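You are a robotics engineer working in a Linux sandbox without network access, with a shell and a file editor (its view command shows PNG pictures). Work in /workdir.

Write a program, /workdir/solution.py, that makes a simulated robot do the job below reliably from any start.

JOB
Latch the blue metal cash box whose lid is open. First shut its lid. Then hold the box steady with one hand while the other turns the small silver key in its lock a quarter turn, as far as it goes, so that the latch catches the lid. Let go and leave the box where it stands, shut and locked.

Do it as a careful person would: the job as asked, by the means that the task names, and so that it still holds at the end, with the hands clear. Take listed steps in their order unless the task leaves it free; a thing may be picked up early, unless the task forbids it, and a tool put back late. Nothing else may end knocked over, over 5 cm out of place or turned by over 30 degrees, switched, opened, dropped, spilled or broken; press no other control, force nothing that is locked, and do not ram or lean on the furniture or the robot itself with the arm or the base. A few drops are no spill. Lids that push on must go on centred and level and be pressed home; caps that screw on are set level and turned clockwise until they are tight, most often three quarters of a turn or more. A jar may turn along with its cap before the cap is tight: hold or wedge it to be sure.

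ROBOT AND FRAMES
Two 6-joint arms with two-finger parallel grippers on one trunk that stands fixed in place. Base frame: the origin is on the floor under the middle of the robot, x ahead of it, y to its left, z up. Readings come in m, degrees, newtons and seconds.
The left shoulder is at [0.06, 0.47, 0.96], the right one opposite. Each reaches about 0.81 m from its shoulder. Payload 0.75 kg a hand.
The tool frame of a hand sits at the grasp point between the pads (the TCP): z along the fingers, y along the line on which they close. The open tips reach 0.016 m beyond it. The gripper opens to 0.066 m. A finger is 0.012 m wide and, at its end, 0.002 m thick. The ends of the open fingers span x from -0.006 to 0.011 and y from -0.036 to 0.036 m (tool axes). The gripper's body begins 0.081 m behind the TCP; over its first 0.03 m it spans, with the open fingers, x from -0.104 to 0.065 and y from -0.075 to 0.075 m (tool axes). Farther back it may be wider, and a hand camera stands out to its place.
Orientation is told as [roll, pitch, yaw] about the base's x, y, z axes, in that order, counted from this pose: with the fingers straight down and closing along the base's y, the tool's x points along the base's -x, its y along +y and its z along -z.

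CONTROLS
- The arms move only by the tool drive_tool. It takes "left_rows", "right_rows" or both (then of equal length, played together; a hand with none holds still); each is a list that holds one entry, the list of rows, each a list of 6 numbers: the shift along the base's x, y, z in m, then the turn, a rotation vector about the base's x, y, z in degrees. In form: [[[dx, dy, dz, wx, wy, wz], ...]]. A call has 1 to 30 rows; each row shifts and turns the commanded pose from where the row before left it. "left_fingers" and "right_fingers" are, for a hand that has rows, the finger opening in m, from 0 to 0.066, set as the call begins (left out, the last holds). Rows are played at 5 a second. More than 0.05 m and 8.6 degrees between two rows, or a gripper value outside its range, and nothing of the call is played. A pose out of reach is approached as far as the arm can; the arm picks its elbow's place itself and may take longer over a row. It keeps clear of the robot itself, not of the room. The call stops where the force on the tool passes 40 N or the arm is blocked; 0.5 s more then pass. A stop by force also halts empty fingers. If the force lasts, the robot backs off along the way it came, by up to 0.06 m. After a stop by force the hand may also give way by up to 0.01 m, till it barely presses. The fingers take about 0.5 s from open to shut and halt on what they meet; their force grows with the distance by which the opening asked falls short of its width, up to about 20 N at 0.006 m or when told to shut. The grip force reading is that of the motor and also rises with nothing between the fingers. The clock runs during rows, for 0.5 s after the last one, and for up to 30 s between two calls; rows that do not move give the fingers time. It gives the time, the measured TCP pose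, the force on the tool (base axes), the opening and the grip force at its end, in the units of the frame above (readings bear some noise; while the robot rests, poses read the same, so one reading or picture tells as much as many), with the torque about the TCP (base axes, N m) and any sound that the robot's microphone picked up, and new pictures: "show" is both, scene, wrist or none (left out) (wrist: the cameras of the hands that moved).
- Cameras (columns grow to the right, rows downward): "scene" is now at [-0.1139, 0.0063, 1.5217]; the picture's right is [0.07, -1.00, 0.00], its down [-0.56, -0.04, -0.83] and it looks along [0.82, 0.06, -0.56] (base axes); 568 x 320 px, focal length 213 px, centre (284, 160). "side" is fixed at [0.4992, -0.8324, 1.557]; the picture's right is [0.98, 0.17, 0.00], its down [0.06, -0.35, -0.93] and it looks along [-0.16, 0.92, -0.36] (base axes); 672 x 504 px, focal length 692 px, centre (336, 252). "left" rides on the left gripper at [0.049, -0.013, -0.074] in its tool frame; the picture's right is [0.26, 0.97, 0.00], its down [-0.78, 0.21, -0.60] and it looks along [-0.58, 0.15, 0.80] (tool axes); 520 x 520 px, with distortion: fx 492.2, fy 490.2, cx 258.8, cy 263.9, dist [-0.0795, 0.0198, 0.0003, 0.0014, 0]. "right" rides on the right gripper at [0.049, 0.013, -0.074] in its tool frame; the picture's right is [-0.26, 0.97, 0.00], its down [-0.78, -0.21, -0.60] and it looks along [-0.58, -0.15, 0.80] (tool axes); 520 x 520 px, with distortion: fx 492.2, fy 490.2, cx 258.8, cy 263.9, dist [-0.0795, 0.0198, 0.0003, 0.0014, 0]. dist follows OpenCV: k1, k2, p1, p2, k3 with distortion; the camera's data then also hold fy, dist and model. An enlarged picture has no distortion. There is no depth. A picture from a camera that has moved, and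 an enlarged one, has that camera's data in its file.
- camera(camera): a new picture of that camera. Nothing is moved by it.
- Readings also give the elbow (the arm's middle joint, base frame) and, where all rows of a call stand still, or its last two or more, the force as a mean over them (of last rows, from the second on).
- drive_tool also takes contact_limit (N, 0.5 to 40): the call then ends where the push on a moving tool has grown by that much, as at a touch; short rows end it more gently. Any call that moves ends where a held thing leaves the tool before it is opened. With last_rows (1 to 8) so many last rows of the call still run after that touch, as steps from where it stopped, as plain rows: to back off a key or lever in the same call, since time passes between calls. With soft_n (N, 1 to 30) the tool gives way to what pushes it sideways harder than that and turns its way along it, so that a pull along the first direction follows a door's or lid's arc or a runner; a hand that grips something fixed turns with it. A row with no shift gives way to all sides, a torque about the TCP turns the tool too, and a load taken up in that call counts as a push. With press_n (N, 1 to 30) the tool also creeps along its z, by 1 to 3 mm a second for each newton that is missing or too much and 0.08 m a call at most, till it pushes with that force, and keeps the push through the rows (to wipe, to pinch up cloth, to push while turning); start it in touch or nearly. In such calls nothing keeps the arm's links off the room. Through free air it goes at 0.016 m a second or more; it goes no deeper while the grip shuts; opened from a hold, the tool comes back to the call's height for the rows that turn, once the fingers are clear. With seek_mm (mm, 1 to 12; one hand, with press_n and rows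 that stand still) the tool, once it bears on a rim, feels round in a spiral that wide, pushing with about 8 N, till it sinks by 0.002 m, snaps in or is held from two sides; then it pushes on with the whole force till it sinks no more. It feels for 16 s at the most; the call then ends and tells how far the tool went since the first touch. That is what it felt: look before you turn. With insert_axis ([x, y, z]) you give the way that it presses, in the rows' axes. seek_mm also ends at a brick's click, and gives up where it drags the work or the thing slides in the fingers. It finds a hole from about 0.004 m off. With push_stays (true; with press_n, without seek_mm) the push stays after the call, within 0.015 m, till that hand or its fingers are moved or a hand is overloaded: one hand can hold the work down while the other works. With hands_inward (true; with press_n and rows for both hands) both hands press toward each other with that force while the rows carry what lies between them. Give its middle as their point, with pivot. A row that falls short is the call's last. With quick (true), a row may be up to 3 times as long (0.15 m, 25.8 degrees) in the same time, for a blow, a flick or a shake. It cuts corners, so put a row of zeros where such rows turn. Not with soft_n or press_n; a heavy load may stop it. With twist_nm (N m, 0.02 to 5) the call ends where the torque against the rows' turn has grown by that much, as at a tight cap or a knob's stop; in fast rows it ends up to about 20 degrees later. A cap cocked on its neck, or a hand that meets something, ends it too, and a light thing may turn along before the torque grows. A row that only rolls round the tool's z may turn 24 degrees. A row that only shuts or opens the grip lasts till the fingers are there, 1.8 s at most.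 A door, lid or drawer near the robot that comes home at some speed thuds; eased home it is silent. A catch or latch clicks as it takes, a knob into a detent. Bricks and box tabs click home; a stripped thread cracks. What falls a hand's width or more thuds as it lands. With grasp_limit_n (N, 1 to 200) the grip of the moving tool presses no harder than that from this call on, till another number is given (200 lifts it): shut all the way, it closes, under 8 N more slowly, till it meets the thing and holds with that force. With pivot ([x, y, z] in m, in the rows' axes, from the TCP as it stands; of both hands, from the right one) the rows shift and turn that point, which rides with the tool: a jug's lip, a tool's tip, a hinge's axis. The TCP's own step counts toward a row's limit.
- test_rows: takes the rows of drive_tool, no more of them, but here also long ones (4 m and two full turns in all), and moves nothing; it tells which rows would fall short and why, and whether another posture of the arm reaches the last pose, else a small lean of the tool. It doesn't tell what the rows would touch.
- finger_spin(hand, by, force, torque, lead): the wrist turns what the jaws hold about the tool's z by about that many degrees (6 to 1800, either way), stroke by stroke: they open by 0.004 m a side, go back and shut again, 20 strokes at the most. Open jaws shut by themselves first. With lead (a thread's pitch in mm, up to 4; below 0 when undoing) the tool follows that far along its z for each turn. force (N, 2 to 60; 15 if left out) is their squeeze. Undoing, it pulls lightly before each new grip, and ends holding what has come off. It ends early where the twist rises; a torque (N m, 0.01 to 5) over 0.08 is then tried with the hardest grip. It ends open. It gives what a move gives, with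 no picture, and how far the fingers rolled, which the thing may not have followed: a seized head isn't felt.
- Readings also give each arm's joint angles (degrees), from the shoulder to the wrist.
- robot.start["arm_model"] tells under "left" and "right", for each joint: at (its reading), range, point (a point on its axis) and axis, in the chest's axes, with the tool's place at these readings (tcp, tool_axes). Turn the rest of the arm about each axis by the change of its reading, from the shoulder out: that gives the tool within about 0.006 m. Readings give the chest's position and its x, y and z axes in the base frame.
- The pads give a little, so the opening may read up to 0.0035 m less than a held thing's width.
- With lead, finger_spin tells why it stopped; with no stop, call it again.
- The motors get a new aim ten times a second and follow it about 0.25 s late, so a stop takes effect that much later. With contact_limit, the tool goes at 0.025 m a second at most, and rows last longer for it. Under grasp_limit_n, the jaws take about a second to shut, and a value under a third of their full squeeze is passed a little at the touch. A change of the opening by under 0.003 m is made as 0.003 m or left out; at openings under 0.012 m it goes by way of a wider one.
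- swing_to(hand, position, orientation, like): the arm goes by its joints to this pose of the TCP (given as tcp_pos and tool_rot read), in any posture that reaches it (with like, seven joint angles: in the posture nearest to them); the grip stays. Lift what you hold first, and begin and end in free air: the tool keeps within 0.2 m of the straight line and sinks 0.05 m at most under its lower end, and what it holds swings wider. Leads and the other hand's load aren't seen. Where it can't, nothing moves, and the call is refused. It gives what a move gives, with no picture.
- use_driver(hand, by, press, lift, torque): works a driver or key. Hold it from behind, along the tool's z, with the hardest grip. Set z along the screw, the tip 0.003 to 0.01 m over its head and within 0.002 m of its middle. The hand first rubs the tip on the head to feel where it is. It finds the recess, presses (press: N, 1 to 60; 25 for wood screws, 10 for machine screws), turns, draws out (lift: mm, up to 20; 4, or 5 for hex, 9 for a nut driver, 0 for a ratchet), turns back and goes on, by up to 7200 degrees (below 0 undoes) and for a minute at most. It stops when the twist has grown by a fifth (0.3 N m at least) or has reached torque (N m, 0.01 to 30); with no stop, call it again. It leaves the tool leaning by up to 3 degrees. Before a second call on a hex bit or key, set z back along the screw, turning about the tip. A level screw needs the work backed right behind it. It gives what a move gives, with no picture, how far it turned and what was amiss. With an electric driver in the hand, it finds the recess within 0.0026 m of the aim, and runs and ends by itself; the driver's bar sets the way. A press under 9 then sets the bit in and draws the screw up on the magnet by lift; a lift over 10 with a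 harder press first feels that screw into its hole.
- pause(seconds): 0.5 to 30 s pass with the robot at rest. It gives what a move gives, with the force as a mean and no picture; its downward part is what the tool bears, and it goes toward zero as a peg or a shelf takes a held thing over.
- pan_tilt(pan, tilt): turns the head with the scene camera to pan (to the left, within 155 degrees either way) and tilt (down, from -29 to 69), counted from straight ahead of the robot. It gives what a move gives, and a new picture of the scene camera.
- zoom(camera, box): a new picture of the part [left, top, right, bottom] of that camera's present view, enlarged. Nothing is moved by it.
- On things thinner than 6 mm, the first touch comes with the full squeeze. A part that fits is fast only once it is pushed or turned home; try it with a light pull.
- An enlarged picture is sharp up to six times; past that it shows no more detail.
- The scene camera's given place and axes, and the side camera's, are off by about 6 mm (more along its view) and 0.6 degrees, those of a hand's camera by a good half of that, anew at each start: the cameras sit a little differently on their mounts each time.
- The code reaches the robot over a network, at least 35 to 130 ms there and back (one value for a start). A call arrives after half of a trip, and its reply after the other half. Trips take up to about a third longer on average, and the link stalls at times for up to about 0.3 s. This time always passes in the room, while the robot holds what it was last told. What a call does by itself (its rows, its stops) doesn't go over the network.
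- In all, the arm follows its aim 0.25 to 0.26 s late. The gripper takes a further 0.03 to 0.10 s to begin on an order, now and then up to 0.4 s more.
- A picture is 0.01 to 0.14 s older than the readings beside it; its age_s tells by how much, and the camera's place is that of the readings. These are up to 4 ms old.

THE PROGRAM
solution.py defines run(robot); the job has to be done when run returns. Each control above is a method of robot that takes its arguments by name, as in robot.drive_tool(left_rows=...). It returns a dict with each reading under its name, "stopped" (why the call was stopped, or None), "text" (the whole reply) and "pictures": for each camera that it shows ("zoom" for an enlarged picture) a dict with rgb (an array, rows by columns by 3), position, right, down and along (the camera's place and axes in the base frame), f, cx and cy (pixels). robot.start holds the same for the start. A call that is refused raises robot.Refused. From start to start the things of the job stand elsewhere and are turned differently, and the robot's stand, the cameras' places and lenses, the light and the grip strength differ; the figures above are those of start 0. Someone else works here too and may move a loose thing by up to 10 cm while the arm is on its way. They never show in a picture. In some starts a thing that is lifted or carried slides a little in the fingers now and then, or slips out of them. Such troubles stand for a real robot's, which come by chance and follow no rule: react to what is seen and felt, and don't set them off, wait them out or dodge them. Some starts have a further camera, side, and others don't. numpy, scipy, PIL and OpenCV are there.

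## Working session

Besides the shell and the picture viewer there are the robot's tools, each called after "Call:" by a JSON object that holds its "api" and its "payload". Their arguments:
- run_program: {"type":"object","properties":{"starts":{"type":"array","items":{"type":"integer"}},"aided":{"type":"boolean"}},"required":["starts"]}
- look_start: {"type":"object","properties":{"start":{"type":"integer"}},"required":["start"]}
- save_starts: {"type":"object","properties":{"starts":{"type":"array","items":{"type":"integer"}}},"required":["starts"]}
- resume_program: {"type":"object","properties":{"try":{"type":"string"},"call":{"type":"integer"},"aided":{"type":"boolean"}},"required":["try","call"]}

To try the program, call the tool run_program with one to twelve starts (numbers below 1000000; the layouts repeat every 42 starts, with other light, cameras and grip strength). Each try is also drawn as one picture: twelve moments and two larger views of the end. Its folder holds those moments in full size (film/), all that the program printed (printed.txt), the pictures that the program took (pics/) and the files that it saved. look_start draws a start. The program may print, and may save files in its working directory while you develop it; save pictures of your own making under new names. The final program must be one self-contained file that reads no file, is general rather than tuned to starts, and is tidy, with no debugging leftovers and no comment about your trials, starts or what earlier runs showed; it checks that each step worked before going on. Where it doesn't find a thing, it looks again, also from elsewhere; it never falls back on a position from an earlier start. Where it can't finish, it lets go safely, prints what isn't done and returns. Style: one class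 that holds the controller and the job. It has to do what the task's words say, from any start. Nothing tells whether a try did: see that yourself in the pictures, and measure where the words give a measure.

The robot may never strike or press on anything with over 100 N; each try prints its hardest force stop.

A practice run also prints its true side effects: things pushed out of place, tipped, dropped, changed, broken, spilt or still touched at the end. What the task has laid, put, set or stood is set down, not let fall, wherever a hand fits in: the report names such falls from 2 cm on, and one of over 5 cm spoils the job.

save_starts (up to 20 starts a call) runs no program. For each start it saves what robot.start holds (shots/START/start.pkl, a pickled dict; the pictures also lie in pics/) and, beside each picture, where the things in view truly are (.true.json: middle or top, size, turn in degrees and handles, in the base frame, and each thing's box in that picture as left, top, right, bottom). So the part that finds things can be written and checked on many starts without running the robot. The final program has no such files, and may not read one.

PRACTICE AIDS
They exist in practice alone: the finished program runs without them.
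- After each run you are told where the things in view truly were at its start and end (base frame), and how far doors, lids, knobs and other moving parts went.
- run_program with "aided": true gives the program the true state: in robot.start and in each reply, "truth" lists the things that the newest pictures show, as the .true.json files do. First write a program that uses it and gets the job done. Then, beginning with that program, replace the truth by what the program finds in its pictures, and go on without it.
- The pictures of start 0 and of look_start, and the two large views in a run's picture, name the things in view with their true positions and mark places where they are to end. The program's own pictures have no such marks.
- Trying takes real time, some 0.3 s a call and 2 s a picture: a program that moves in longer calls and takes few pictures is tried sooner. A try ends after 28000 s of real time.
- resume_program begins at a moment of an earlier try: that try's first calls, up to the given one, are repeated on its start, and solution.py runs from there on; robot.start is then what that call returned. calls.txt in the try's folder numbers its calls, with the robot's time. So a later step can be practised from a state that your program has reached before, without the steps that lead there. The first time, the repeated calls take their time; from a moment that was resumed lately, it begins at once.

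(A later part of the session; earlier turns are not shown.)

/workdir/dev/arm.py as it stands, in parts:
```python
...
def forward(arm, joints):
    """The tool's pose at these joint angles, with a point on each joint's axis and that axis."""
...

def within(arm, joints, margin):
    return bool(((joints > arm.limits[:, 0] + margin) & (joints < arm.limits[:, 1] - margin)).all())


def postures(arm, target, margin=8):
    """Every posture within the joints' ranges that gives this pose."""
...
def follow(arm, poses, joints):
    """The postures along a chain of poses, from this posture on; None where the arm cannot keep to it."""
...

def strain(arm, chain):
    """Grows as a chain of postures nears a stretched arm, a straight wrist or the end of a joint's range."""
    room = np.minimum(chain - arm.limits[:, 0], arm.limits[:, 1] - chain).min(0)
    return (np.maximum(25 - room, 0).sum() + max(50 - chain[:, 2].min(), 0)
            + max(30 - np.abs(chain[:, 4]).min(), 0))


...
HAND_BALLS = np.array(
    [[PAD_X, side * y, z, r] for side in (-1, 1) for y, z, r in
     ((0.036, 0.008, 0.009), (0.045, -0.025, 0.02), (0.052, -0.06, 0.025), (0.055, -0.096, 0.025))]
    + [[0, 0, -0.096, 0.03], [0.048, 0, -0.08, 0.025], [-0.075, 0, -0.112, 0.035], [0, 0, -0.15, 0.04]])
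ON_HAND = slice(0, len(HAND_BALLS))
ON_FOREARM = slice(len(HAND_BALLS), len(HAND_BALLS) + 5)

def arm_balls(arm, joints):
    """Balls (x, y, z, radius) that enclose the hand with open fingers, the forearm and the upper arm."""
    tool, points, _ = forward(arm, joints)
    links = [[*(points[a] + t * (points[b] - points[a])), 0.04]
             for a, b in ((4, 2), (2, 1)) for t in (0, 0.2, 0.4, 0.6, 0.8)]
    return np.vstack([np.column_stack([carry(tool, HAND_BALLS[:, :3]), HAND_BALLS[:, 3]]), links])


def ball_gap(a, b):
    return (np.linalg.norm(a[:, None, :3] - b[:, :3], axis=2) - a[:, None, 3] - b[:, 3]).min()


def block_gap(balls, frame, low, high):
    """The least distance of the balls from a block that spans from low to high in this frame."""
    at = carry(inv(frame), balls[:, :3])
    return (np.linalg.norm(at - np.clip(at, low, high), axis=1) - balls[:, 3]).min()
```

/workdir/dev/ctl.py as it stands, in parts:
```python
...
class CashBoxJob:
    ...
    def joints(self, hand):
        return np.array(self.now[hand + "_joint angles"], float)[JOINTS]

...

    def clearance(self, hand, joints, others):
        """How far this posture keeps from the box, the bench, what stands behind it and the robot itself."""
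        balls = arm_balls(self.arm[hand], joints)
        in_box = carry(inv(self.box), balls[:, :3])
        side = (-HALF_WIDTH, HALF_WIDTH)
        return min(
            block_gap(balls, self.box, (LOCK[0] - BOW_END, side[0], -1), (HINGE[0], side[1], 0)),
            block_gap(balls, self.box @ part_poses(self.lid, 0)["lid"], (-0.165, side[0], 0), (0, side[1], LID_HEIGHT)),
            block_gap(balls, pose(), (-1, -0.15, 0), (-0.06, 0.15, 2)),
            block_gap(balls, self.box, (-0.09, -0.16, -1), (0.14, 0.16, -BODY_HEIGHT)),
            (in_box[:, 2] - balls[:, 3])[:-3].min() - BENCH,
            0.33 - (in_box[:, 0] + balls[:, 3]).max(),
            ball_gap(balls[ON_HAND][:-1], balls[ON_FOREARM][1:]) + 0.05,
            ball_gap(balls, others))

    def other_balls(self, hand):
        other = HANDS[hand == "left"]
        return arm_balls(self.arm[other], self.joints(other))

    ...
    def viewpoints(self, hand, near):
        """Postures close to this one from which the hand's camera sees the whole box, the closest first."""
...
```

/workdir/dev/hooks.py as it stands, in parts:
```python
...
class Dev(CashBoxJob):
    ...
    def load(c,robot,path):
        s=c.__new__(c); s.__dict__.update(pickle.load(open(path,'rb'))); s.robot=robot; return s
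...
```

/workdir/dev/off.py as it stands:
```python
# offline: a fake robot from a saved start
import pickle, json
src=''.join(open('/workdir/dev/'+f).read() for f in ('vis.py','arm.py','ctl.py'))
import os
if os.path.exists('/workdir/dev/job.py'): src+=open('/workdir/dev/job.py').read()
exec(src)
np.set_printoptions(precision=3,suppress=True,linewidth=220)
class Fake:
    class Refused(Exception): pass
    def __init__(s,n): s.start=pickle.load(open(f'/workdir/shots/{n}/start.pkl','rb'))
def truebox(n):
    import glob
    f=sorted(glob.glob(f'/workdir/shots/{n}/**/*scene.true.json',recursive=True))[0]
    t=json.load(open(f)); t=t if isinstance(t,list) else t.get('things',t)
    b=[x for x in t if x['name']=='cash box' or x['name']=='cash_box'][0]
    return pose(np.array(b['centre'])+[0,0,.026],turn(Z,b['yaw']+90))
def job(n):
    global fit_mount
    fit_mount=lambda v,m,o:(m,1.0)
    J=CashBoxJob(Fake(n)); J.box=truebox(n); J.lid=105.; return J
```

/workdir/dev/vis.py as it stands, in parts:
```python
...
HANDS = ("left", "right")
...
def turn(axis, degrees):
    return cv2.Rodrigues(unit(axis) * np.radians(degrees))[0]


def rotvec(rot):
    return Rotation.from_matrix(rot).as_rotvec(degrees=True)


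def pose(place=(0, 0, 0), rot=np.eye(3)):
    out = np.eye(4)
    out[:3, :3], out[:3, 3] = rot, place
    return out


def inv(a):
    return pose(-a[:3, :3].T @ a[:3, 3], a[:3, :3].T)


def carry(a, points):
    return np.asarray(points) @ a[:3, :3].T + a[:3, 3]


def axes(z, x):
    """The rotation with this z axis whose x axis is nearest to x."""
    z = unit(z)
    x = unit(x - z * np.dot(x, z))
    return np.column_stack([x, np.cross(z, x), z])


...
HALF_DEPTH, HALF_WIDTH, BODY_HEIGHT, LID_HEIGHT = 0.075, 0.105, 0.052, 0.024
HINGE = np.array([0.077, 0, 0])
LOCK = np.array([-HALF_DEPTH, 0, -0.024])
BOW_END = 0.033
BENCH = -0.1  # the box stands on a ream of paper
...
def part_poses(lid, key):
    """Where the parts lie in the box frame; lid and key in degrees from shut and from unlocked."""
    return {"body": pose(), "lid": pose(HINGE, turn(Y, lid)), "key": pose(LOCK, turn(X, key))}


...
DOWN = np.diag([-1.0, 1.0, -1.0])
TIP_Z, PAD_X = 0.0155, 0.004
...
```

```bash
cd /workdir/dev && cat > t10.py <<'EOF'
exec(open('off.py').read())
J=job(0); arm=J.arm['left']
def prof(a,b,tag):
    a,b=np.array(a,float),np.array(b,float)
    P=np.array([forward(arm,a+t*(b-a))[0][:3,3] for t in np.linspace(0,1,11)])
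    print(tag,'z',P[:,2], 'sink %.3f'%(min(P[0,2],P[-1,2])-P[:,2].min()))
prof([-1.3,5.2,81.3,50,105.1,45],[-2.27,33.15,70.94,98.73,98.68,89.93],'ref')
prof([-0.9,1.6,80.1,49.5,108,45.1],[0.06,31.82,71.93,98.61,101.74,86.76],'ref?')
prof([-1.3,16.5,75.5,72.8,105.5,66.4],[-1.30,33.15,70.16,98.88,98.10,88.15],'ref?')
prof([-2.1,13,74.2,73.6,105.7,65.5],[-1.17,33.23,71.21,96.72,100.56,85.98],'ref?')
prof([-3,19.6,70.1,85.8,105.9,74.1],[-.2,38.4,71.8,96.3,100,86.4],'ok')
prof([-.3,-22.9,89.9,2.4,110.9,.9],[-1.3,5.2,81.3,50,105.1,45],'ok')
EOF
python t10.py; grep -n "" ../runs/011*/printed.txt | sed -n 1,6p | cut -c1-60; grep -A3 -E "^==== (3|4|5|6|7|8|9|10) " ../runs/011*/texts.txt | grep -E "====|clock|tcp"
```

```text
ref z [1.145 1.145 1.146 1.146 1.147 1.147 1.147 1.147 1.146 1.144 1.142] sink 0.000
ref? z [1.171 1.169 1.168 1.168 1.167 1.165 1.164 1.162 1.159 1.155 1.15 ] sink 0.000
ref? z [1.165 1.164 1.163 1.162 1.16  1.159 1.157 1.154 1.152 1.149 1.146] sink 0.000
ref? z [1.197 1.192 1.187 1.182 1.176 1.17  1.164 1.157 1.15  1.143 1.135] sink 0.000
ok z [1.21  1.199 1.188 1.177 1.165 1.153 1.14  1.127 1.114 1.101 1.087] sink 0.000
ok z [1.177 1.172 1.166 1.162 1.158 1.154 1.151 1.149 1.147 1.146 1.145] sink 0.000
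1:   2 place 0.88 267 [0.4673 0.1067 1.0169] yaw -0.6 lid 10
2:   REFUSED swing_to it found no way there; nothing moved {
3:   REFUSED swing_to it found no way there; nothing moved {
4:   REFUSED swing_to it found no way there; nothing moved {
5:   REFUSED swing_to it found no way there; nothing moved {
6:   11 look left 0.79 313 change [20.  13.9  7.4 -3.5 -0.4 
==== 3 swing_to
clock: 2.5
left_tcp_pos: [0.2817, 0.4632, 1.1771]
==== 4 swing_to
clock: 4.3
left_tcp_pos: [0.4048, 0.3299, 1.1449]
==== 5 swing_to
clock: 5.3
left_tcp_pos: [0.3837, 0.3307, 1.1708]
==== 6 swing_to
clock: 6.4
left_tcp_pos: [0.3636, 0.3376, 1.1832]
==== 7 swing_to
clock: 7.7
left_tcp_pos: [0.451, 0.2953, 1.1652]
==== 8 swing_to
clock: 8.7
left_tcp_pos: [0.4401, 0.2992, 1.1969]
==== 9 swing_to
clock: 9.8
left_tcp_pos: [0.4715, 0.2995, 1.2096]
==== 10 swing_to
clock: 11.0
left_tcp_pos: [0.5499, 0.2757, 1.0868]
```

```bash
cd /workdir/dev && cat > e7.py <<'EOF'
def run(robot):
    J=Dev.load(robot,'/workdir/runs/011_start0/s2.pkl'); h='left'; arm=J.arm[h]
    J.now.update(robot.start); q0=J.joints(h); print(q0)
    def go(q,like=True):
        T=forward(arm,np.array(q,float))[0]
        a=dict(hand=h,position=T[:3,3].tolist(),orientation=Rotation.from_matrix(T[:3,:3]@DOWN).as_euler('xyz',degrees=True).tolist())
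        if like: a['like']=np.insert(q,2,0).tolist()
        try: r=robot.swing_to(**a); J.now.update(r); print('ok ',q,like,T[:3,3],J.joints(h),r['clock']); return True
        except robot.Refused as e: print('REF',q,like,T[:3,3],e); return False
    g=np.array([-2.27,33.15,70.94,98.73,98.68,89.93])
    tests=[(g,True),(g,False)]+[(g+d*np.eye(6)[i],True) for i,d in ((0,-10),(0,-25),(1,-10),(1,5),(2,10),(3,-10),(4,-10),(4,-25),(5,-15),(5,15))]
    for q,l in tests:
        if go(q,l): go(q0)
EOF
cat vis.py arm.py ctl.py hooks.py e5a.py e7.py > ../solution.py
```

```text
(no output)
```

Call:
{"api": "resume_program", "payload": {"try": "011_start0", "call": 4, "aided": true}}

```text
start 0: the program ran to its end; ended at 16 s after 15 calls; force stops 0; side effects: none; picture: runs/013_start0/film.png
truly, at the start (base frame, m): cash box lid middle [0.574, 0.106, 1.092], turned to 105.0 degrees (shut 0.0, open 105.0); cash box middle [0.46, 0.107, 0.994], turned -90.0 degrees; cash box key middle [0.376, 0.111, 0.994], turned to 90.0 degrees (shut 0.0, open 90.0)
truly, at the end (base frame, m): cash box lid middle [0.574, 0.106, 1.092], turned to 105.0 degrees (shut 0.0, open 105.0); cash box middle [0.46, 0.107, 0.994], turned -90.0 degrees; cash box key middle [0.376, 0.111, 0.994], turned to 90.0 degrees (shut 0.0, open 90.0); paper ream middle [0.48, 0.107, 0.944], turned 0.0 degrees
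truly, parts that move: cash box lid turns from 0 (shut) to 105 (open) degrees: 105 at the start, 105 to 105 on the way, 105 at the end; cash box key turns from 0 (shut) to 90 (open) degrees: 90 at the start, 90 to 90 on the way, 90 at the end
[ -1.3   5.2  81.3  50.  105.1  45. ]
REF [-2.27 33.15 70.94 98.73 98.68 89.93] True [0.5502 0.2941 1.1419] it found no way there; nothing moved
REF [-2.27 33.15 70.94 98.73 98.68 89.93] False [0.5502 0.2941 1.1419] it found no way there; nothing moved
REF [-12.27  33.15  70.94  98.73  98.68  89.93] True [0.5733 0.382  1.1419] it found no way there; nothing moved
REF [-27.27  33.15  70.94  98.73  98.68  89.93] True [0.5786 0.5178 1.1419] it found no way there; nothing moved
REF [-2.27 23.15 70.94 98.73 98.68 89.93] True [0.5113 0.2926 1.223 ] it found no way there; nothing moved
REF [-2.27 38.15 70.94 98.73 98.68 89.93] True [0.5642 0.2947 1.0991] it found no way there; nothing moved
REF [-2.27 33.15 80.94 98.73 98.68 89.93] True [0.5397 0.2937 1.0957] it found no way there; nothing moved
ok  [-2.27 33.15 70.94 88.73 98.68 89.93] True [0.5419 0.2916 1.1086] [-2.2 33.3 71.9 87.9 98.8 89.6] 6.6
ok  [ -1.3   5.2  81.3  50.  105.1  45. ] True [0.4048 0.3301 1.1447] [ -1.4   7.1  81.4  50.1 104.6  45. ] 8.2
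ok  [-2.27 33.15 70.94 98.73 88.68 89.93] True [0.584  0.2933 1.1338] [-2.2 33.4 71.8 97.9 89.1 89.7] 9.9
ok  [ -1.3   5.2  81.3  50.  105.1  45. ] True [0.4048 0.3301 1.1447] [ -1.4   7.1  81.3  50.  104.8  45.2] 11.7
ok  [-2.27 33.15 70.94 98.73 73.68 89.93] True [0.6333 0.3032 1.12  ] [-2.2 33.5 71.9 98.1 74.1 89.5] 13.5
ok  [ -1.3   5.2  81.3  50.  105.1  45. ] True [0.4048 0.3301 1.1447] [ -1.4   7.2  81.1  49.9 104.7  45.4] 15.2
REF [-2.27 33.15 70.94 98.73 98.68 74.93] True [0.5502 0.2941 1.1419] it found no way there; nothing moved
REF [ -2.27  33.15  70.94  98.73  98.68 104.93] True [0.5502 0.2941 1.1419] it found no way there; nothing moved
```

```bash
cd /workdir/runs/013* && cat printed.txt | cut -c1-230
```

```text
[ -1.3   5.2  81.3  50.  105.1  45. ]
REF [-2.27 33.15 70.94 98.73 98.68 89.93] True [0.5502 0.2941 1.1419] it found no way there; nothing moved
REF [-2.27 33.15 70.94 98.73 98.68 89.93] False [0.5502 0.2941 1.1419] it found no way there; nothing moved
REF [-12.27  33.15  70.94  98.73  98.68  89.93] True [0.5733 0.382  1.1419] it found no way there; nothing moved
REF [-27.27  33.15  70.94  98.73  98.68  89.93] True [0.5786 0.5178 1.1419] it found no way there; nothing moved
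REF [-2.27 23.15 70.94 98.73 98.68 89.93] True [0.5113 0.2926 1.223 ] it found no way there; nothing moved
REF [-2.27 38.15 70.94 98.73 98.68 89.93] True [0.5642 0.2947 1.0991] it found no way there; nothing moved
REF [-2.27 33.15 80.94 98.73 98.68 89.93] True [0.5397 0.2937 1.0957] it found no way there; nothing moved
ok  [-2.27 33.15 70.94 88.73 98.68 89.93] True [0.5419 0.2916 1.1086] [-2.2 33.3 71.9 87.9 98.8 89.6] 6.6
ok  [ -1.3   5.2  81.3  50.  105.1  45. ] True [0.4048 0.3301 1.1447] [ -1.4   7.1  81.4  50.1 104.6  45. ] 8.2
ok  [-2.27 33.15 70.94 98.73 88.68 89.93] True [0.584  0.2933 1.1338] [-2.2 33.4 71.8 97.9 89.1 89.7] 9.9
ok  [ -1.3   5.2  81.3  50.  105.1  45. ] True [0.4048 0.3301 1.1447] [ -1.4   7.1  81.3  50.  104.8  45.2] 11.7
ok  [-2.27 33.15 70.94 98.73 73.68 89.93] True [0.6333 0.3032 1.12  ] [-2.2 33.5 71.9 98.1 74.1 89.5] 13.5
ok  [ -1.3   5.2  81.3  50.  105.1  45. ] True [0.4048 0.3301 1.1447] [ -1.4   7.2  81.1  49.9 104.7  45.4] 15.2
REF [-2.27 33.15 70.94 98.73 98.68 74.93] True [0.5502 0.2941 1.1419] it found no way there; nothing moved
REF [ -2.27  33.15  70.94  98.73  98.68 104.93] True [0.5502 0.2941 1.1419] it found no way there; nothing moved
```

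```bash
cd /workdir/dev && cp ctl.py ctl_old1.py && cp arm.py arm_old1.py && cat > grips.py <<'EOF'


# ---------------------------------------------------------------- the hand at the box (box frame)

WIDE, ROUND_LID, ROUND_KEY = 0.066, 0.042, 0.03  # finger openings


def lid_grip(style, angle, depth=0.016, opening=ROUND_LID, slack=0.0):
    """The tool with a finger on each face of the lid, reaching depth in from its side, the inner finger
    slack away from it. As the lid comes down the fingers dip, so that it can slide off the inner one."""
    side, first_dip, slant = style
    dip = np.interp(angle, [15, 60], [30, first_dip])
    rot = turn(Z, side * slant) @ turn(X, side * dip) @ axes(-side * Y, -X)
    depth += opening * max(-np.sin(np.radians(dip)), 0)
    tip = np.array([-0.128, side * (HALF_WIDTH - depth), -depth * np.tan(np.radians(dip)) - slack])
    return part_poses(angle, 0)["lid"] @ pose(tip - rot @ [PAD_X, -np.sign(rot[2, 1]) * opening / 2, TIP_Z], rot)


def before_lid(style, angle, depth):
    """The tool with the lid's side midway between the wide open fingers."""
    return lid_grip(style, angle, depth, WIDE, (WIDE - LID_HEIGHT) / 2)


def hold_grip(style, height=0.0):
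    """The tool with its fingertips at this height over the shut lid."""
    side, heading, pitch, roll = style
    rot = axes(turn(Z, -side * heading) @ turn(Y, pitch) @ X, -Z) @ turn(Z, roll)
    return pose([-0.012, side * 0.045, LID_HEIGHT + height] - rot @ [PAD_X, 0, TIP_Z], rot)


def key_grip(angle, back=0.0):
    """The tool with the bow of the key flat between its pads, or this far before it. It slopes down a
    little, to keep the gripper's body off the bench."""
    rot = axes(turn(Y, 8) @ X, -Y) @ turn(Z, angle)
    return pose(LOCK + [-0.023, 0, 0] - rot @ [0.002, 0, 0.004 + back], rot)
EOF
python - <<'EOF'
s=open('arm.py').read()
s=s.replace('''            + max(30 - np.abs(chain[:, 4]).min(), 0))
''','''            + max(30 - np.abs(chain[:, 4]).min(), 0) + 3 * max(folded(chain).max() + 8, 0))
''').replace('''def strain(arm, chain):
    """Grows as a chain of postures nears a stretched arm, a straight wrist or the end of a joint's range."""''','''def folded(joints):
    """By how many degrees the hand is bent back farther than the forearm leaves room for."""
    return np.abs(joints[..., 4]) - np.interp(np.abs(joints[..., 3]), [40, 95], [116, 92])


def strain(arm, chain):
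    """Grows as a chain of postures nears a stretched arm, a straight or folded wrist or a joint's end."""''')
s=s.replace('''    return bool(((joints > arm.limits[:, 0] + margin) & (joints < arm.limits[:, 1] - margin)).all())''','''    return bool((np.minimum(joints - arm.limits[:, 0], arm.limits[:, 1] - joints) > margin).all() and folded(joints) < 0)''')
# move folded before within
i=s.index('def folded'); j=s.index('def strain'); f=s[i:j]; s=s[:i]+s[j:]
s=s.replace('def within(',f+'def within(')
s=s.replace('''    [[PAD_X, side * y, z, r] for side in (-1, 1) for y, z, r in
     ((0.036, 0.008, 0.009), (0.045, -0.025, 0.02), (0.052, -0.06, 0.025), (0.055, -0.096, 0.025))]
''','''    [[PAD_X, side * y, z, r] for y, z, r in
     ((0.036, 0.008, 0.009), (0.045, -0.025, 0.02), (0.052, -0.06, 0.025), (0.055, -0.096, 0.025)) for side in (-1, 1)]
''').replace('''ON_HAND = slice(0, len(HAND_BALLS))
''','''ON_HAND, BEHIND_FINGERS = slice(0, len(HAND_BALLS)), slice(6, None)
''')
open('arm.py','w').write(s)
s=open('ctl.py').read()
i=s.index('    def clearance('); j=s.index('    def other_balls')
s=s[:i]+'''    def clearance(self, hand, joints, others, lid=None, parts=slice(None)):
        """How far this posture keeps from the box, the bench, what stands behind it and the robot itself."""
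        whole = arm_balls(self.arm[hand], joints)
        balls = whole[parts]
        in_box = carry(inv(self.box), balls[:, :3])
        lid = self.box @ part_poses(self.lid if lid is None else lid, 0)["lid"]
        return min(
            block_gap(balls, self.box, (LOCK[0] - BOW_END, -HALF_WIDTH, -1), (HINGE[0], HALF_WIDTH, 0)),
            block_gap(balls, lid, (-0.165, -HALF_WIDTH, 0), (0, HALF_WIDTH, LID_HEIGHT)),
            block_gap(balls, self.box, (-0.09, -0.16, -1), (0.14, 0.16, -BODY_HEIGHT)),
            block_gap(balls, pose(), (-1, -0.15, 0), (-0.06, 0.15, 2)),
            (in_box[:, 2] - balls[:, 3])[:-3].min() - BENCH,
            0.33 - (in_box[:, 0] + balls[:, 3]).max(),
            ball_gap(whole[ON_HAND][:-1], whole[ON_FOREARM][1:]) + 0.05,
            ball_gap(balls, others))

'''+s[j:]
open('ctl.py','w').write(s)
s=open('off.py').read()
s=s.replace("('vis.py','arm.py','ctl.py')","('vis.py','arm.py','grips.py','ctl.py')")
open('off.py','w').write(s)
EOF
cat > job.py <<'EOF'

    # ------------------------------------------------------------ planning

    def plan(self, hand, path, cost=0.0, style=None):
        """The ways for this arm to keep to a path of (pose in the box frame, lid angle) pairs."""
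        arm, poses = self.arm[hand], [self.box @ place for place, _ in path]
        for first in postures(arm, poses[0]):
            chain = follow(arm, poses, first)
            if chain is None:
                continue
            room = min(self.clearance(hand, joints, FAR_AWAY, lid, BEHIND_FINGERS) for joints, (_, lid) in zip(chain, path))
            if room > 0.003:
                effort = strain(arm, chain) + 400 * max(0.02 - room, 0) + np.abs(first - self.joints(hand)).max() / 40
                yield SimpleNamespace(hand=hand, style=style, chain=chain, cost=cost + effort)

    def plan_lid(self):
        """The ways to bring the lid down, the easiest first."""
        plans = []
        for hand, side in zip(HANDS, (1, -1)):
            for style in itertools.product([side], (-25, -12, 0, 15), (-15, 0, 12, 25)):
                path = [(before_lid(style, self.lid, -0.04), self.lid)]
                path += [(lid_grip(style, angle), angle) for angle in np.linspace(self.lid, 6, 9)]
                plans += self.plan(hand, path, (abs(style[1]) + abs(style[2] - 6)) / 6, style)
        return sorted(plans, key=lambda plan: plan.cost)

    def plan_locking(self):
        """The pairs of ways for one hand to hold the box and the other to turn the key, the easiest first."""
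        pairs = []
        for holder, turner, side in zip(HANDS, HANDS[::-1], (1, -1)):
            path = [(key_grip(self.key, back), 0) for back in (0.06, 0.03)]
            path += [(key_grip(angle), 0) for angle in np.linspace(self.key, 105, 5)]
            for turning in self.plan(turner, path):
                taken = np.vstack([arm_balls(self.arm[turner], joints) for joints in turning.chain])
                for style in itertools.product([side], (45, 60, 75, 90, 105), (35, 45, 60), (0, 180)):
                    path = [(hold_grip(style, height), 0) for height in (0.07, 0.035, 0)]
                    for holding in self.plan(holder, path, (60 - style[2]) / 5, style):
                        room = min(ball_gap(arm_balls(self.arm[holder], joints), taken) for joints in holding.chain)
                        if room > 0.02:
                            pairs.append((holding.cost + turning.cost + 300 * max(0.07 - room, 0), holding, turning))
        return [pair[1:] for pair in sorted(pairs, key=lambda pair: pair[0])]
EOF
cat >> arm.py <<'EOF'
EOF
sed -i 's/^ON_FOREARM = .*/&\nFAR_AWAY = np.array([[0, 0, 9.0, 0]])/' arm.py
cat > t11.py <<'EOF'
exec(open('off.py').read())
import time,sys
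for n in list(range(42)):
    J=job(n); t=time.time()
    P=J.plan_lid(); t1=time.time()-t
    out=f'{n:2d} {J.box[:2,3]} {rotvec(J.box[:3,:3])[2]:4.0f} {len(P)} '
    if P: p=P[0]; out+=f'{p.hand[0]} {p.style} {p.cost:.0f} {p.chain[0].round()} {p.chain[-1].round()} V{len(J.viewpoints(p.hand,p.chain[0]))}'
    J.lid=0; t=time.time(); P=J.plan_locking(); 
    out+=f' | {len(P)} '
    if P: a,b=P[0]; out+=f'hold {a.hand[0]} {a.style} {a.cost:.0f} {a.chain[-1].round()} V{len(J.viewpoints(a.hand,a.chain[0]))} key {b.cost:.0f} V{len(J.viewpoints(b.hand,b.chain[0]))}'
    print(out,f'{t1:.1f} {time.time()-t:.1f}')
EOF
python t11.py
```

```text
 0 [0.46  0.107]    0 20 l (1, -12, 0) 5 [ 2. 24. 77. 90. 76. 94.] [ 15.   7. 103.  64.  71.  -5.] V16 | 62 hold r (-1, 75, 35, 0) 8 [ 47.  30.  64.  36.  41. -46.] V13 key 9 V26 0.3 0.4
 1 [0.46  0.067]    0 24 l (1, 0, 0) 3 [ 5. 36. 60. 91. 85. 99.] [ 21.   9. 100.  65.  66.  -2.] V15 | 116 hold l (1, 75, 60, 0) 1 [ 35.  17.  73.  20.  68. -43.] V21 key 9 V10 0.3 0.7
 2 [ 0.578 -0.002]  -45 8 r (-1, 15, -15) 14 [ 15.  20. 101. 135.  63.  51.] [39. 19. 87. 56. 26. 31.] V10 | 23 hold r (-1, 105, 35, 0) 7 [ 37.  27.  68.  33.  36. -41.] V13 key 7 V16 0.2 0.3
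 3 [0.41  0.134]    0 22 l (1, -12, 0) 5 [-2. 15. 92. 90. 80. 88.] [ 13.  -3. 115.  65.  72.  -9.] V17 | 18 hold r (-1, 75, 35, 0) 7 [ 53.  27.  68.  31.  36. -39.] V13 key 19 V23 0.3 0.3
 4 [ 0.51  -0.145]    0 5 r (-1, -25, 12) 8 [  0.  26.  64.  72.  69. 106.] [  9.   8. 101.  64.  65.  -1.] V14 | 0  0.2 0.0
 5 [ 0.549 -0.15 ]    0 2 r (-1, -25, 0) 18 [ -1.  33.  60.  85.  66. 103.] [ 7. 22. 81. 61. 81. -3.] V15 | 0  0.1 0.0
 6 [ 0.515 -0.065]  -45 4 r (-1, 15, -15) 15 [  8.   8. 119. 131.  71.  51.] [ 37.   3. 109.  70.  24.  16.] V11 | 39 hold r (-1, 90, 60, 0) 2 [42. 20. 67.  2. 62. -3.] V20 key 7 V23 0.1 0.3
 7 [ 0.406 -0.05 ]    0 33 r (-1, 0, 0) 3 [ 7. 25. 79. 92. 83. 91.] [ 26.   2. 110.  67.  60.  -2.] V18 | 120 hold l (1, 90, 45, 0) 4 [ 44.  22.  71.  37.  58. -58.] V16 key 6 V14 0.4 0.6
 8 [0.46  0.141]    0 14 l (1, -12, 12) 6 [ -2.  26.  66.  76.  83. 102.] [ 12.  -1. 112.  65.  63.  -2.] V13 | 5 hold r (-1, 75, 35, 180) 20 [ 49.  35.  56.  33.  41. 138.] V17 key 9 V25 0.3 0.2
 9 [0.46  0.065]    0 24 l (1, 0, 0) 3 [ 5. 36. 60. 91. 85. 99.] [21.  9. 99. 65. 66. -2.] V15 | 117 hold l (1, 75, 60, 0) 1 [ 36.  17.  72.  20.  68. -43.] V22 key 9 V9 0.3 0.6
10 [0.41  0.108]    0 27 l (1, 0, 12) 4 [  1.  26.  69.  78.  91. 100.] [ 20.  -8. 120.  67.  55.   0.] V13 | 72 hold r (-1, 90, 35, 0) 6 [ 47.  28.  67.  47.  50. -63.] V12 key 19 V21 0.3 0.4
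11 [ 0.576 -0.011]  -45 8 r (-1, 15, -15) 13 [ 14.  19. 102. 135.  63.  51.] [38. 17. 89. 58. 26. 29.] V10 | 25 hold r (-1, 105, 35, 0) 7 [ 36.  26.  71.  34.  36. -43.] V14 key 7 V16 0.2 0.3
12 [ 0.41 -0.06]    0 33 r (-1, 0, 0) 3 [ 6. 25. 78. 91. 84. 91.] [ 25.   2. 110.  67.  62.  -3.] V17 | 114 hold l (1, 90, 45, 0) 4 [ 45.  24.  68.  36.  58. -56.] V16 key 6 V15 0.4 0.6
13 [0.46  0.068]    0 24 l (1, 0, 0) 3 [ 5. 36. 60. 91. 85. 99.] [ 21.   9. 100.  65.  66.  -2.] V15 | 116 hold l (1, 75, 60, 0) 1 [ 35.  17.  73.  20.  68. -44.] V21 key 9 V9 0.3 0.6
14 [ 0.51  -0.081]    0 8 r (-1, -25, 0) 8 [ 8. 25. 73. 88. 58. 98.] [17. 17. 89. 63. 71. -1.] V18 | 60 hold l (1, 60, 35, 0) 11 [ 45.  30.  64.  22.  34. -27.] V13 key 6 V18 0.2 0.5
15 [ 0.557 -0.15 ]    0 1 r (-1, -25, 0) 23 [ -1.  35.  56.  84.  66. 105.] [ 7. 23. 79. 61. 81. -2.] V15 | 0  0.1 0.0
16 [0.46 0.11]    0 18 l (1, -12, 0) 5 [ 1. 24. 77. 90. 77. 94.] [ 15.   7. 103.  64.  71.  -6.] V16 | 62 hold r (-1, 75, 35, 180) 9 [ 47.  29.  66.  38.  40. 132.] V18 key 9 V26 0.3 0.4
17 [ 0.46  -0.055]    0 23 r (-1, 0, 0) 3 [ 6. 36. 60. 91. 84. 99.] [22. 10. 99. 65. 65. -1.] V16 | 102 hold l (1, 90, 35, 0) 6 [ 38.  28.  66.  50.  56. -70.] V15 key 6 V19 0.3 0.6
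18 [0.41  0.052]    0 33 l (1, 0, 0) 3 [ 7. 25. 78. 92. 83. 92.] [ 26.   2. 109.  67.  61.  -2.] V18 | 126 hold l (1, 105, 60, 0) 2 [ 37.  19.  69.  28.  81. -70.] V17 key 6 V11 0.4 0.7
19 [ 0.612 -0.039]  -45 10 r (-1, 0, -15) 7 [ 16.  15. 106. 148.  51.  44.] [33. 20. 85. 60. 31. 25.] V14 | 24 hold r (-1, 105, 35, 0) 7 [ 31.  29.  65.  37.  41. -48.] V13 key 12 V13 0.1 0.4
20 [ 0.46  -0.058]    0 22 r (-1, 0, 0) 3 [ 6. 36. 60. 91. 84. 99.] [22. 10. 99. 65. 65. -1.] V16 | 102 hold l (1, 90, 35, 0) 6 [ 39.  29.  66.  50.  56. -69.] V13 key 6 V18 0.3 0.6
21 [0.46  0.096]    0 17 l (1, -12, 0) 5 [ 3. 24. 77. 90. 75. 94.] [ 17.   8. 102.  65.  69.  -4.] V17 | 63 hold r (-1, 75, 35, 0) 7 [ 46.  28.  67.  38.  40. -49.] V13 key 9 V24 0.3 0.4
22 [ 0.495 -0.1  ]    0 12 r (-1, -12, 0) 5 [ 2. 32. 65. 88. 76. 99.] [15. 14. 94. 63. 72. -3.] V16 | 59 hold l (1, 60, 35, 0) 13 [ 48.  31.  63.  18.  34. -22.] V13 key 6 V20 0.2 0.5
23 [0.46 0.15]    0 13 l (1, -12, 12) 6 [ -3.  26.  66.  76.  84. 102.] [ 10.  -1. 112.  65.  64.  -3.] V13 | 5 hold r (-1, 60, 35, 0) 24 [55. 35. 55.  8. 35. -9.] V11 key 9 V27 0.2 0.3
24 [0.41  0.074]    0 28 r (-1, 0, 0) 3 [21. 32. 67. 94. 69. 95.] [41. 15. 92. 65. 49. 10.] V18 | 122 hold l (1, 105, 60, 0) 2 [ 34.  17.  73.  29.  81. -73.] V17 key 9 V9 0.4 0.6
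25 [ 0.535 -0.05 ]    0 5 r (-1, -25, 0) 15 [ 11.  32.  62.  85.  55. 103.] [19. 23. 79. 62. 70.  4.] V18 | 53 hold l (1, 60, 35, 0) 11 [ 41.  29.  65.  28.  35. -35.] V13 key 6 V15 0.1 0.5
26 [ 0.56  -0.109]    0 1 r (-1, -25, 0) 27 [  4.  36.  55.  83.  62. 106.] [12. 25. 76. 62. 78.  1.] V16 | 0  0.1 0.0
27 [0.46  0.159]    0 11 l (1, -12, 12) 6 [ -4.  26.  66.  76.  85. 102.] [  8.  -1. 112.  64.  65.  -4.] V14 | 3 hold r (-1, 60, 35, 0) 31 [55. 37. 52.  7. 37. -8.] V11 key 9 V27 0.2 0.2
28 [0.51  0.145]    0 5 l (1, -25, 12) 8 [  0.  26.  64.  72.  69. 106.] [  9.   8. 101.  64.  65.  -1.] V14 | 0  0.1 0.0
29 [0.41  0.087]    0 27 r (-1, 0, 0) 3 [23. 33. 65. 93. 68. 96.] [43. 16. 89. 64. 48. 12.] V17 | 119 hold l (1, 105, 60, 0) 2 [ 33.  15.  75.  29.  81. -74.] V18 key 12 V8 0.3 0.6
30 [0.46  0.069]    0 24 l (1, 0, 0) 3 [ 4. 36. 60. 91. 86. 99.] [ 20.   9. 100.  65.  66.  -2.] V15 | 116 hold l (1, 75, 60, 0) 1 [ 35.  16.  73.  20.  68. -44.] V22 key 9 V9 0.3 0.6
31 [ 0.645 -0.076]  -45 13 r (-1, 0, -15) 7 [ 10.  19.  99. 141.  52.  51.] [26. 22. 82. 61. 37. 22.] V13 | 22 hold r (-1, 90, 35, 0) 7 [ 30.  27.  68.  23.  32. -28.] V12 key 19 V14 0.2 0.4
32 [0.485 0.   ]    0 20 l (1, -25, 0) 8 [18. 24. 75. 90. 48. 97.] [28. 19. 86. 64. 62.  5.] V20 | 99 hold l (1, 75, 45, 0) 4 [ 37.  22.  71.  33.  54. -50.] V18 key 6 V15 0.3 0.6
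33 [0.46  0.134]    0 14 l (1, -12, 12) 6 [ -1.  26.  67.  76.  82. 102.] [ 13.  -0. 111.  65.  62.  -2.] V15 | 5 hold r (-1, 75, 35, 180) 17 [ 48.  34.  59.  34.  41. 137.] V17 key 9 V25 0.3 0.2
34 [0.41  0.099]    0 27 l (1, 0, 12) 4 [  2.  26.  69.  78.  90. 100.] [ 21.  -7. 119.  67.  54.   1.] V15 | 71 hold l (1, 105, 60, 0) 2 [ 32.  14.  77.  29.  81. -76.] V18 key 19 V8 0.3 0.5
35 [ 0.464 -0.05 ]    0 23 r (-1, 0, 0) 4 [  7.  37.  58.  91.  84. 100.] [23. 11. 97. 65. 65. -0.] V16 | 100 hold l (1, 90, 35, 0) 6 [ 38.  28.  66.  51.  57. -70.] V15 key 6 V18 0.3 0.6
36 [0.46  0.086]    0 19 l (1, -12, 0) 5 [ 4. 25. 77. 90. 74. 94.] [ 18.   8. 101.  65.  68.  -4.] V18 | 108 hold l (1, 90, 60, 0) 1 [ 31.  19.  69.  26.  76. -62.] V16 key 14 V10 0.3 0.6
37 [0.507 0.15 ]    0 5 l (1, -25, 12) 8 [ -0.  25.  65.  72.  69. 105.] [  9.   7. 102.  64.  66.  -2.] V14 | 0  0.2 0.0
38 [0.46 0.07]    0 24 l (1, 0, 0) 3 [ 4. 36. 60. 91. 86. 99.] [ 20.   9. 100.  65.  66.  -2.] V15 | 114 hold l (1, 75, 60, 0) 1 [ 35.  16.  73.  20.  68. -44.] V22 key 10 V9 0.3 0.7
39 [0.498 0.15 ]    0 5 l (1, -25, 12) 8 [ -0.  23.  68.  72.  69. 104.] [  9.   6. 104.  64.  66.  -2.] V14 | 0  0.2 0.0
40 [ 0.464 -0.05 ]    0 23 r (-1, 0, 0) 4 [  6.  37.  58.  91.  84. 100.] [23. 11. 97. 65. 65. -0.] V16 | 100 hold l (1, 90, 35, 0) 6 [ 38.  28.  66.  51.  57. -70.] V15 key 6 V18 0.3 0.6
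41 [ 0.464 -0.05 ]    0 23 r (-1, 0, 0) 4 [  6.  37.  58.  91.  84. 100.] [23. 11. 97. 65. 65. -1.] V16 | 100 hold l (1, 90, 35, 0) 6 [ 38.  28.  66.  51.  57. -70.] V15 key 6 V18 0.3 0.6
```

```bash
cd /workdir/dev && cat > t12.py <<'EOF'
exec(open('off.py').read())
for n in (15,26,25,2,6):
  J=job(n); hand='right'; arm=J.arm[hand]; print(n)
  for style in itertools.product([-1],(-45,-35,-25,-12,0,15,30),(-25,-15,0,12,25)):
    path = [(before_lid(style, J.lid, -0.04), J.lid)]+[(lid_grip(style, angle), angle) for angle in np.linspace(J.lid, 6, 9)]
    poses=[J.box@p for p,_ in path]
    for q in postures(arm,poses[0]):
        c=follow(arm,poses,q)
        if c is None: continue
        r=[J.clearance(hand,x,FAR_AWAY,l,BEHIND_FINGERS) for x,(_,l) in zip(c,path)]
        if strain(arm,c)<25: print('  ',style,'strain %.0f'%strain(arm,c),'room %.3f'%min(r),np.argmin(r),'minelbow %.0f j5 %.0f..%.0f'%(c[:,2].min(),c[:,4].min(),c[:,4].max()),'j4 %.0f..%.0f'%(c[:,3].min(),c[:,3].max()))
EOF
python t12.py
```

```text
15
   (-1, -45, 0) strain 5 room 0.013 3 minelbow 54 j5 35..90 j4 61..134
   (-1, -45, 12) strain 9 room 0.010 1 minelbow 41 j5 33..77 j4 52..126
   (-1, -35, 0) strain 3 room 0.027 1 minelbow 50 j5 48..90 j4 61..120
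   (-1, -35, 12) strain 17 room 0.022 1 minelbow 33 j5 45..78 j4 59..113
   (-1, -25, 0) strain 15 room 0.037 4 minelbow 40 j5 60..91 j4 61..108
26
   (-1, -45, 0) strain 2 room 0.013 2 minelbow 48 j5 30..86 j4 62..138
   (-1, -45, 12) strain 21 room 0.010 1 minelbow 32 j5 28..73 j4 46..130
   (-1, -35, 0) strain 5 room 0.027 4 minelbow 45 j5 43..86 j4 62..123
   (-1, -25, 0) strain 20 room 0.037 4 minelbow 34 j5 56..87 j4 62..110
25
   (-1, -45, 0) strain 7 room 0.013 3 minelbow 51 j5 23..78 j4 62..147
   (-1, -45, 12) strain 23 room 0.010 1 minelbow 37 j5 21..66 j4 41..141
   (-1, -35, -15) strain 21 room 0.018 4 minelbow 54 j5 35..94 j4 62..139
   (-1, -35, 0) strain 0 room 0.027 3 minelbow 50 j5 36..79 j4 62..129
   (-1, -35, 12) strain 17 room 0.022 2 minelbow 33 j5 33..66 j4 52..122
   (-1, -25, -15) strain 20 room 0.028 5 minelbow 53 j5 48..95 j4 62..127
   (-1, -25, 0) strain 7 room 0.037 4 minelbow 43 j5 49..79 j4 62..115
2
   (-1, -45, 25) strain 4 room 0.015 1 minelbow 56 j5 -56..-26 j4 75..139
   (-1, -35, 25) strain 6 room 0.023 2 minelbow 63 j5 -46..-24 j4 80..150
   (-1, 0, -25) strain 17 room 0.015 1 minelbow 83 j5 37..63 j4 64..167
   (-1, 0, -15) strain 11 room 0.037 1 minelbow 86 j5 26..50 j4 56..157
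   (-1, 0, 0) strain 15 room 0.040 9 minelbow 88 j5 15..33 j4 13..147
   (-1, 15, -25) strain 0 room 0.011 1 minelbow 82 j5 37..72 j4 64..147
   (-1, 15, -25) strain 16 room 0.011 1 minelbow 82 j5 -72..-37 j4 -116..-33
   (-1, 15, -15) strain 4 room 0.029 1 minelbow 85 j5 26..63 j4 56..137
   (-1, 15, -15) strain 13 room 0.029 1 minelbow 85 j5 -62..-26 j4 -124..-43
   (-1, 15, 0) strain 15 room 0.040 9 minelbow 84 j5 15..52 j4 13..114
   (-1, 15, 12) strain 11 room 0.035 9 minelbow 77 j5 19..50 j4 -34..93
   (-1, 15, 25) strain 8 room 0.031 9 minelbow 64 j5 30..55 j4 -50..71
   (-1, 30, -25) strain 0 room 0.013 1 minelbow 74 j5 37..81 j4 64..132
   (-1, 30, -25) strain 12 room 0.013 1 minelbow 74 j5 -81..-37 j4 -116..-48
   (-1, 30, -15) strain 4 room 0.025 1 minelbow 75 j5 26..75 j4 56..123
   (-1, 30, -15) strain 4 room 0.025 1 minelbow 75 j5 -75..-26 j4 -124..-57
   (-1, 30, 0) strain 15 room 0.040 4 minelbow 71 j5 15..69 j4 13..106
   (-1, 30, 12) strain 10 room 0.035 3 minelbow 64 j5 20..69 j4 -34..92
   (-1, 30, 25) strain 8 room 0.029 0 minelbow 51 j5 34..73 j4 -50..78
6
   (-1, -45, 25) strain 3 room 0.015 1 minelbow 85 j5 -59..-27 j4 70..132
   (-1, -35, 12) strain 21 room 0.022 4 minelbow 99 j5 -48..17 j4 -48..112
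   (-1, -35, 25) strain 5 room 0.023 1 minelbow 89 j5 -49..-25 j4 75..147
   (-1, 0, -25) strain 13 room 0.015 1 minelbow 105 j5 36..70 j4 73..163
   (-1, 0, -15) strain 9 room 0.037 1 minelbow 108 j5 24..56 j4 70..153
   (-1, 15, -25) strain 0 room 0.011 1 minelbow 105 j5 36..81 j4 73..145
   (-1, 15, -15) strain 6 room 0.029 1 minelbow 107 j5 24..71 j4 70..135
   (-1, 15, -15) strain 22 room 0.029 1 minelbow 108 j5 -71..-24 j4 -110..-45
   (-1, 15, 12) strain 16 room 0.035 9 minelbow 98 j5 15..58 j4 -48..94
   (-1, 30, -25) strain 20 room 0.013 1 minelbow 98 j5 36..91 j4 73..131
   (-1, 30, -15) strain 7 room 0.025 1 minelbow 98 j5 24..84 j4 70..122
   (-1, 30, -15) strain 25 room 0.025 1 minelbow 98 j5 -84..-24 j4 -110..-58
   (-1, 30, 12) strain 15 room 0.035 3 minelbow 88 j5 17..76 j4 -48..93
```

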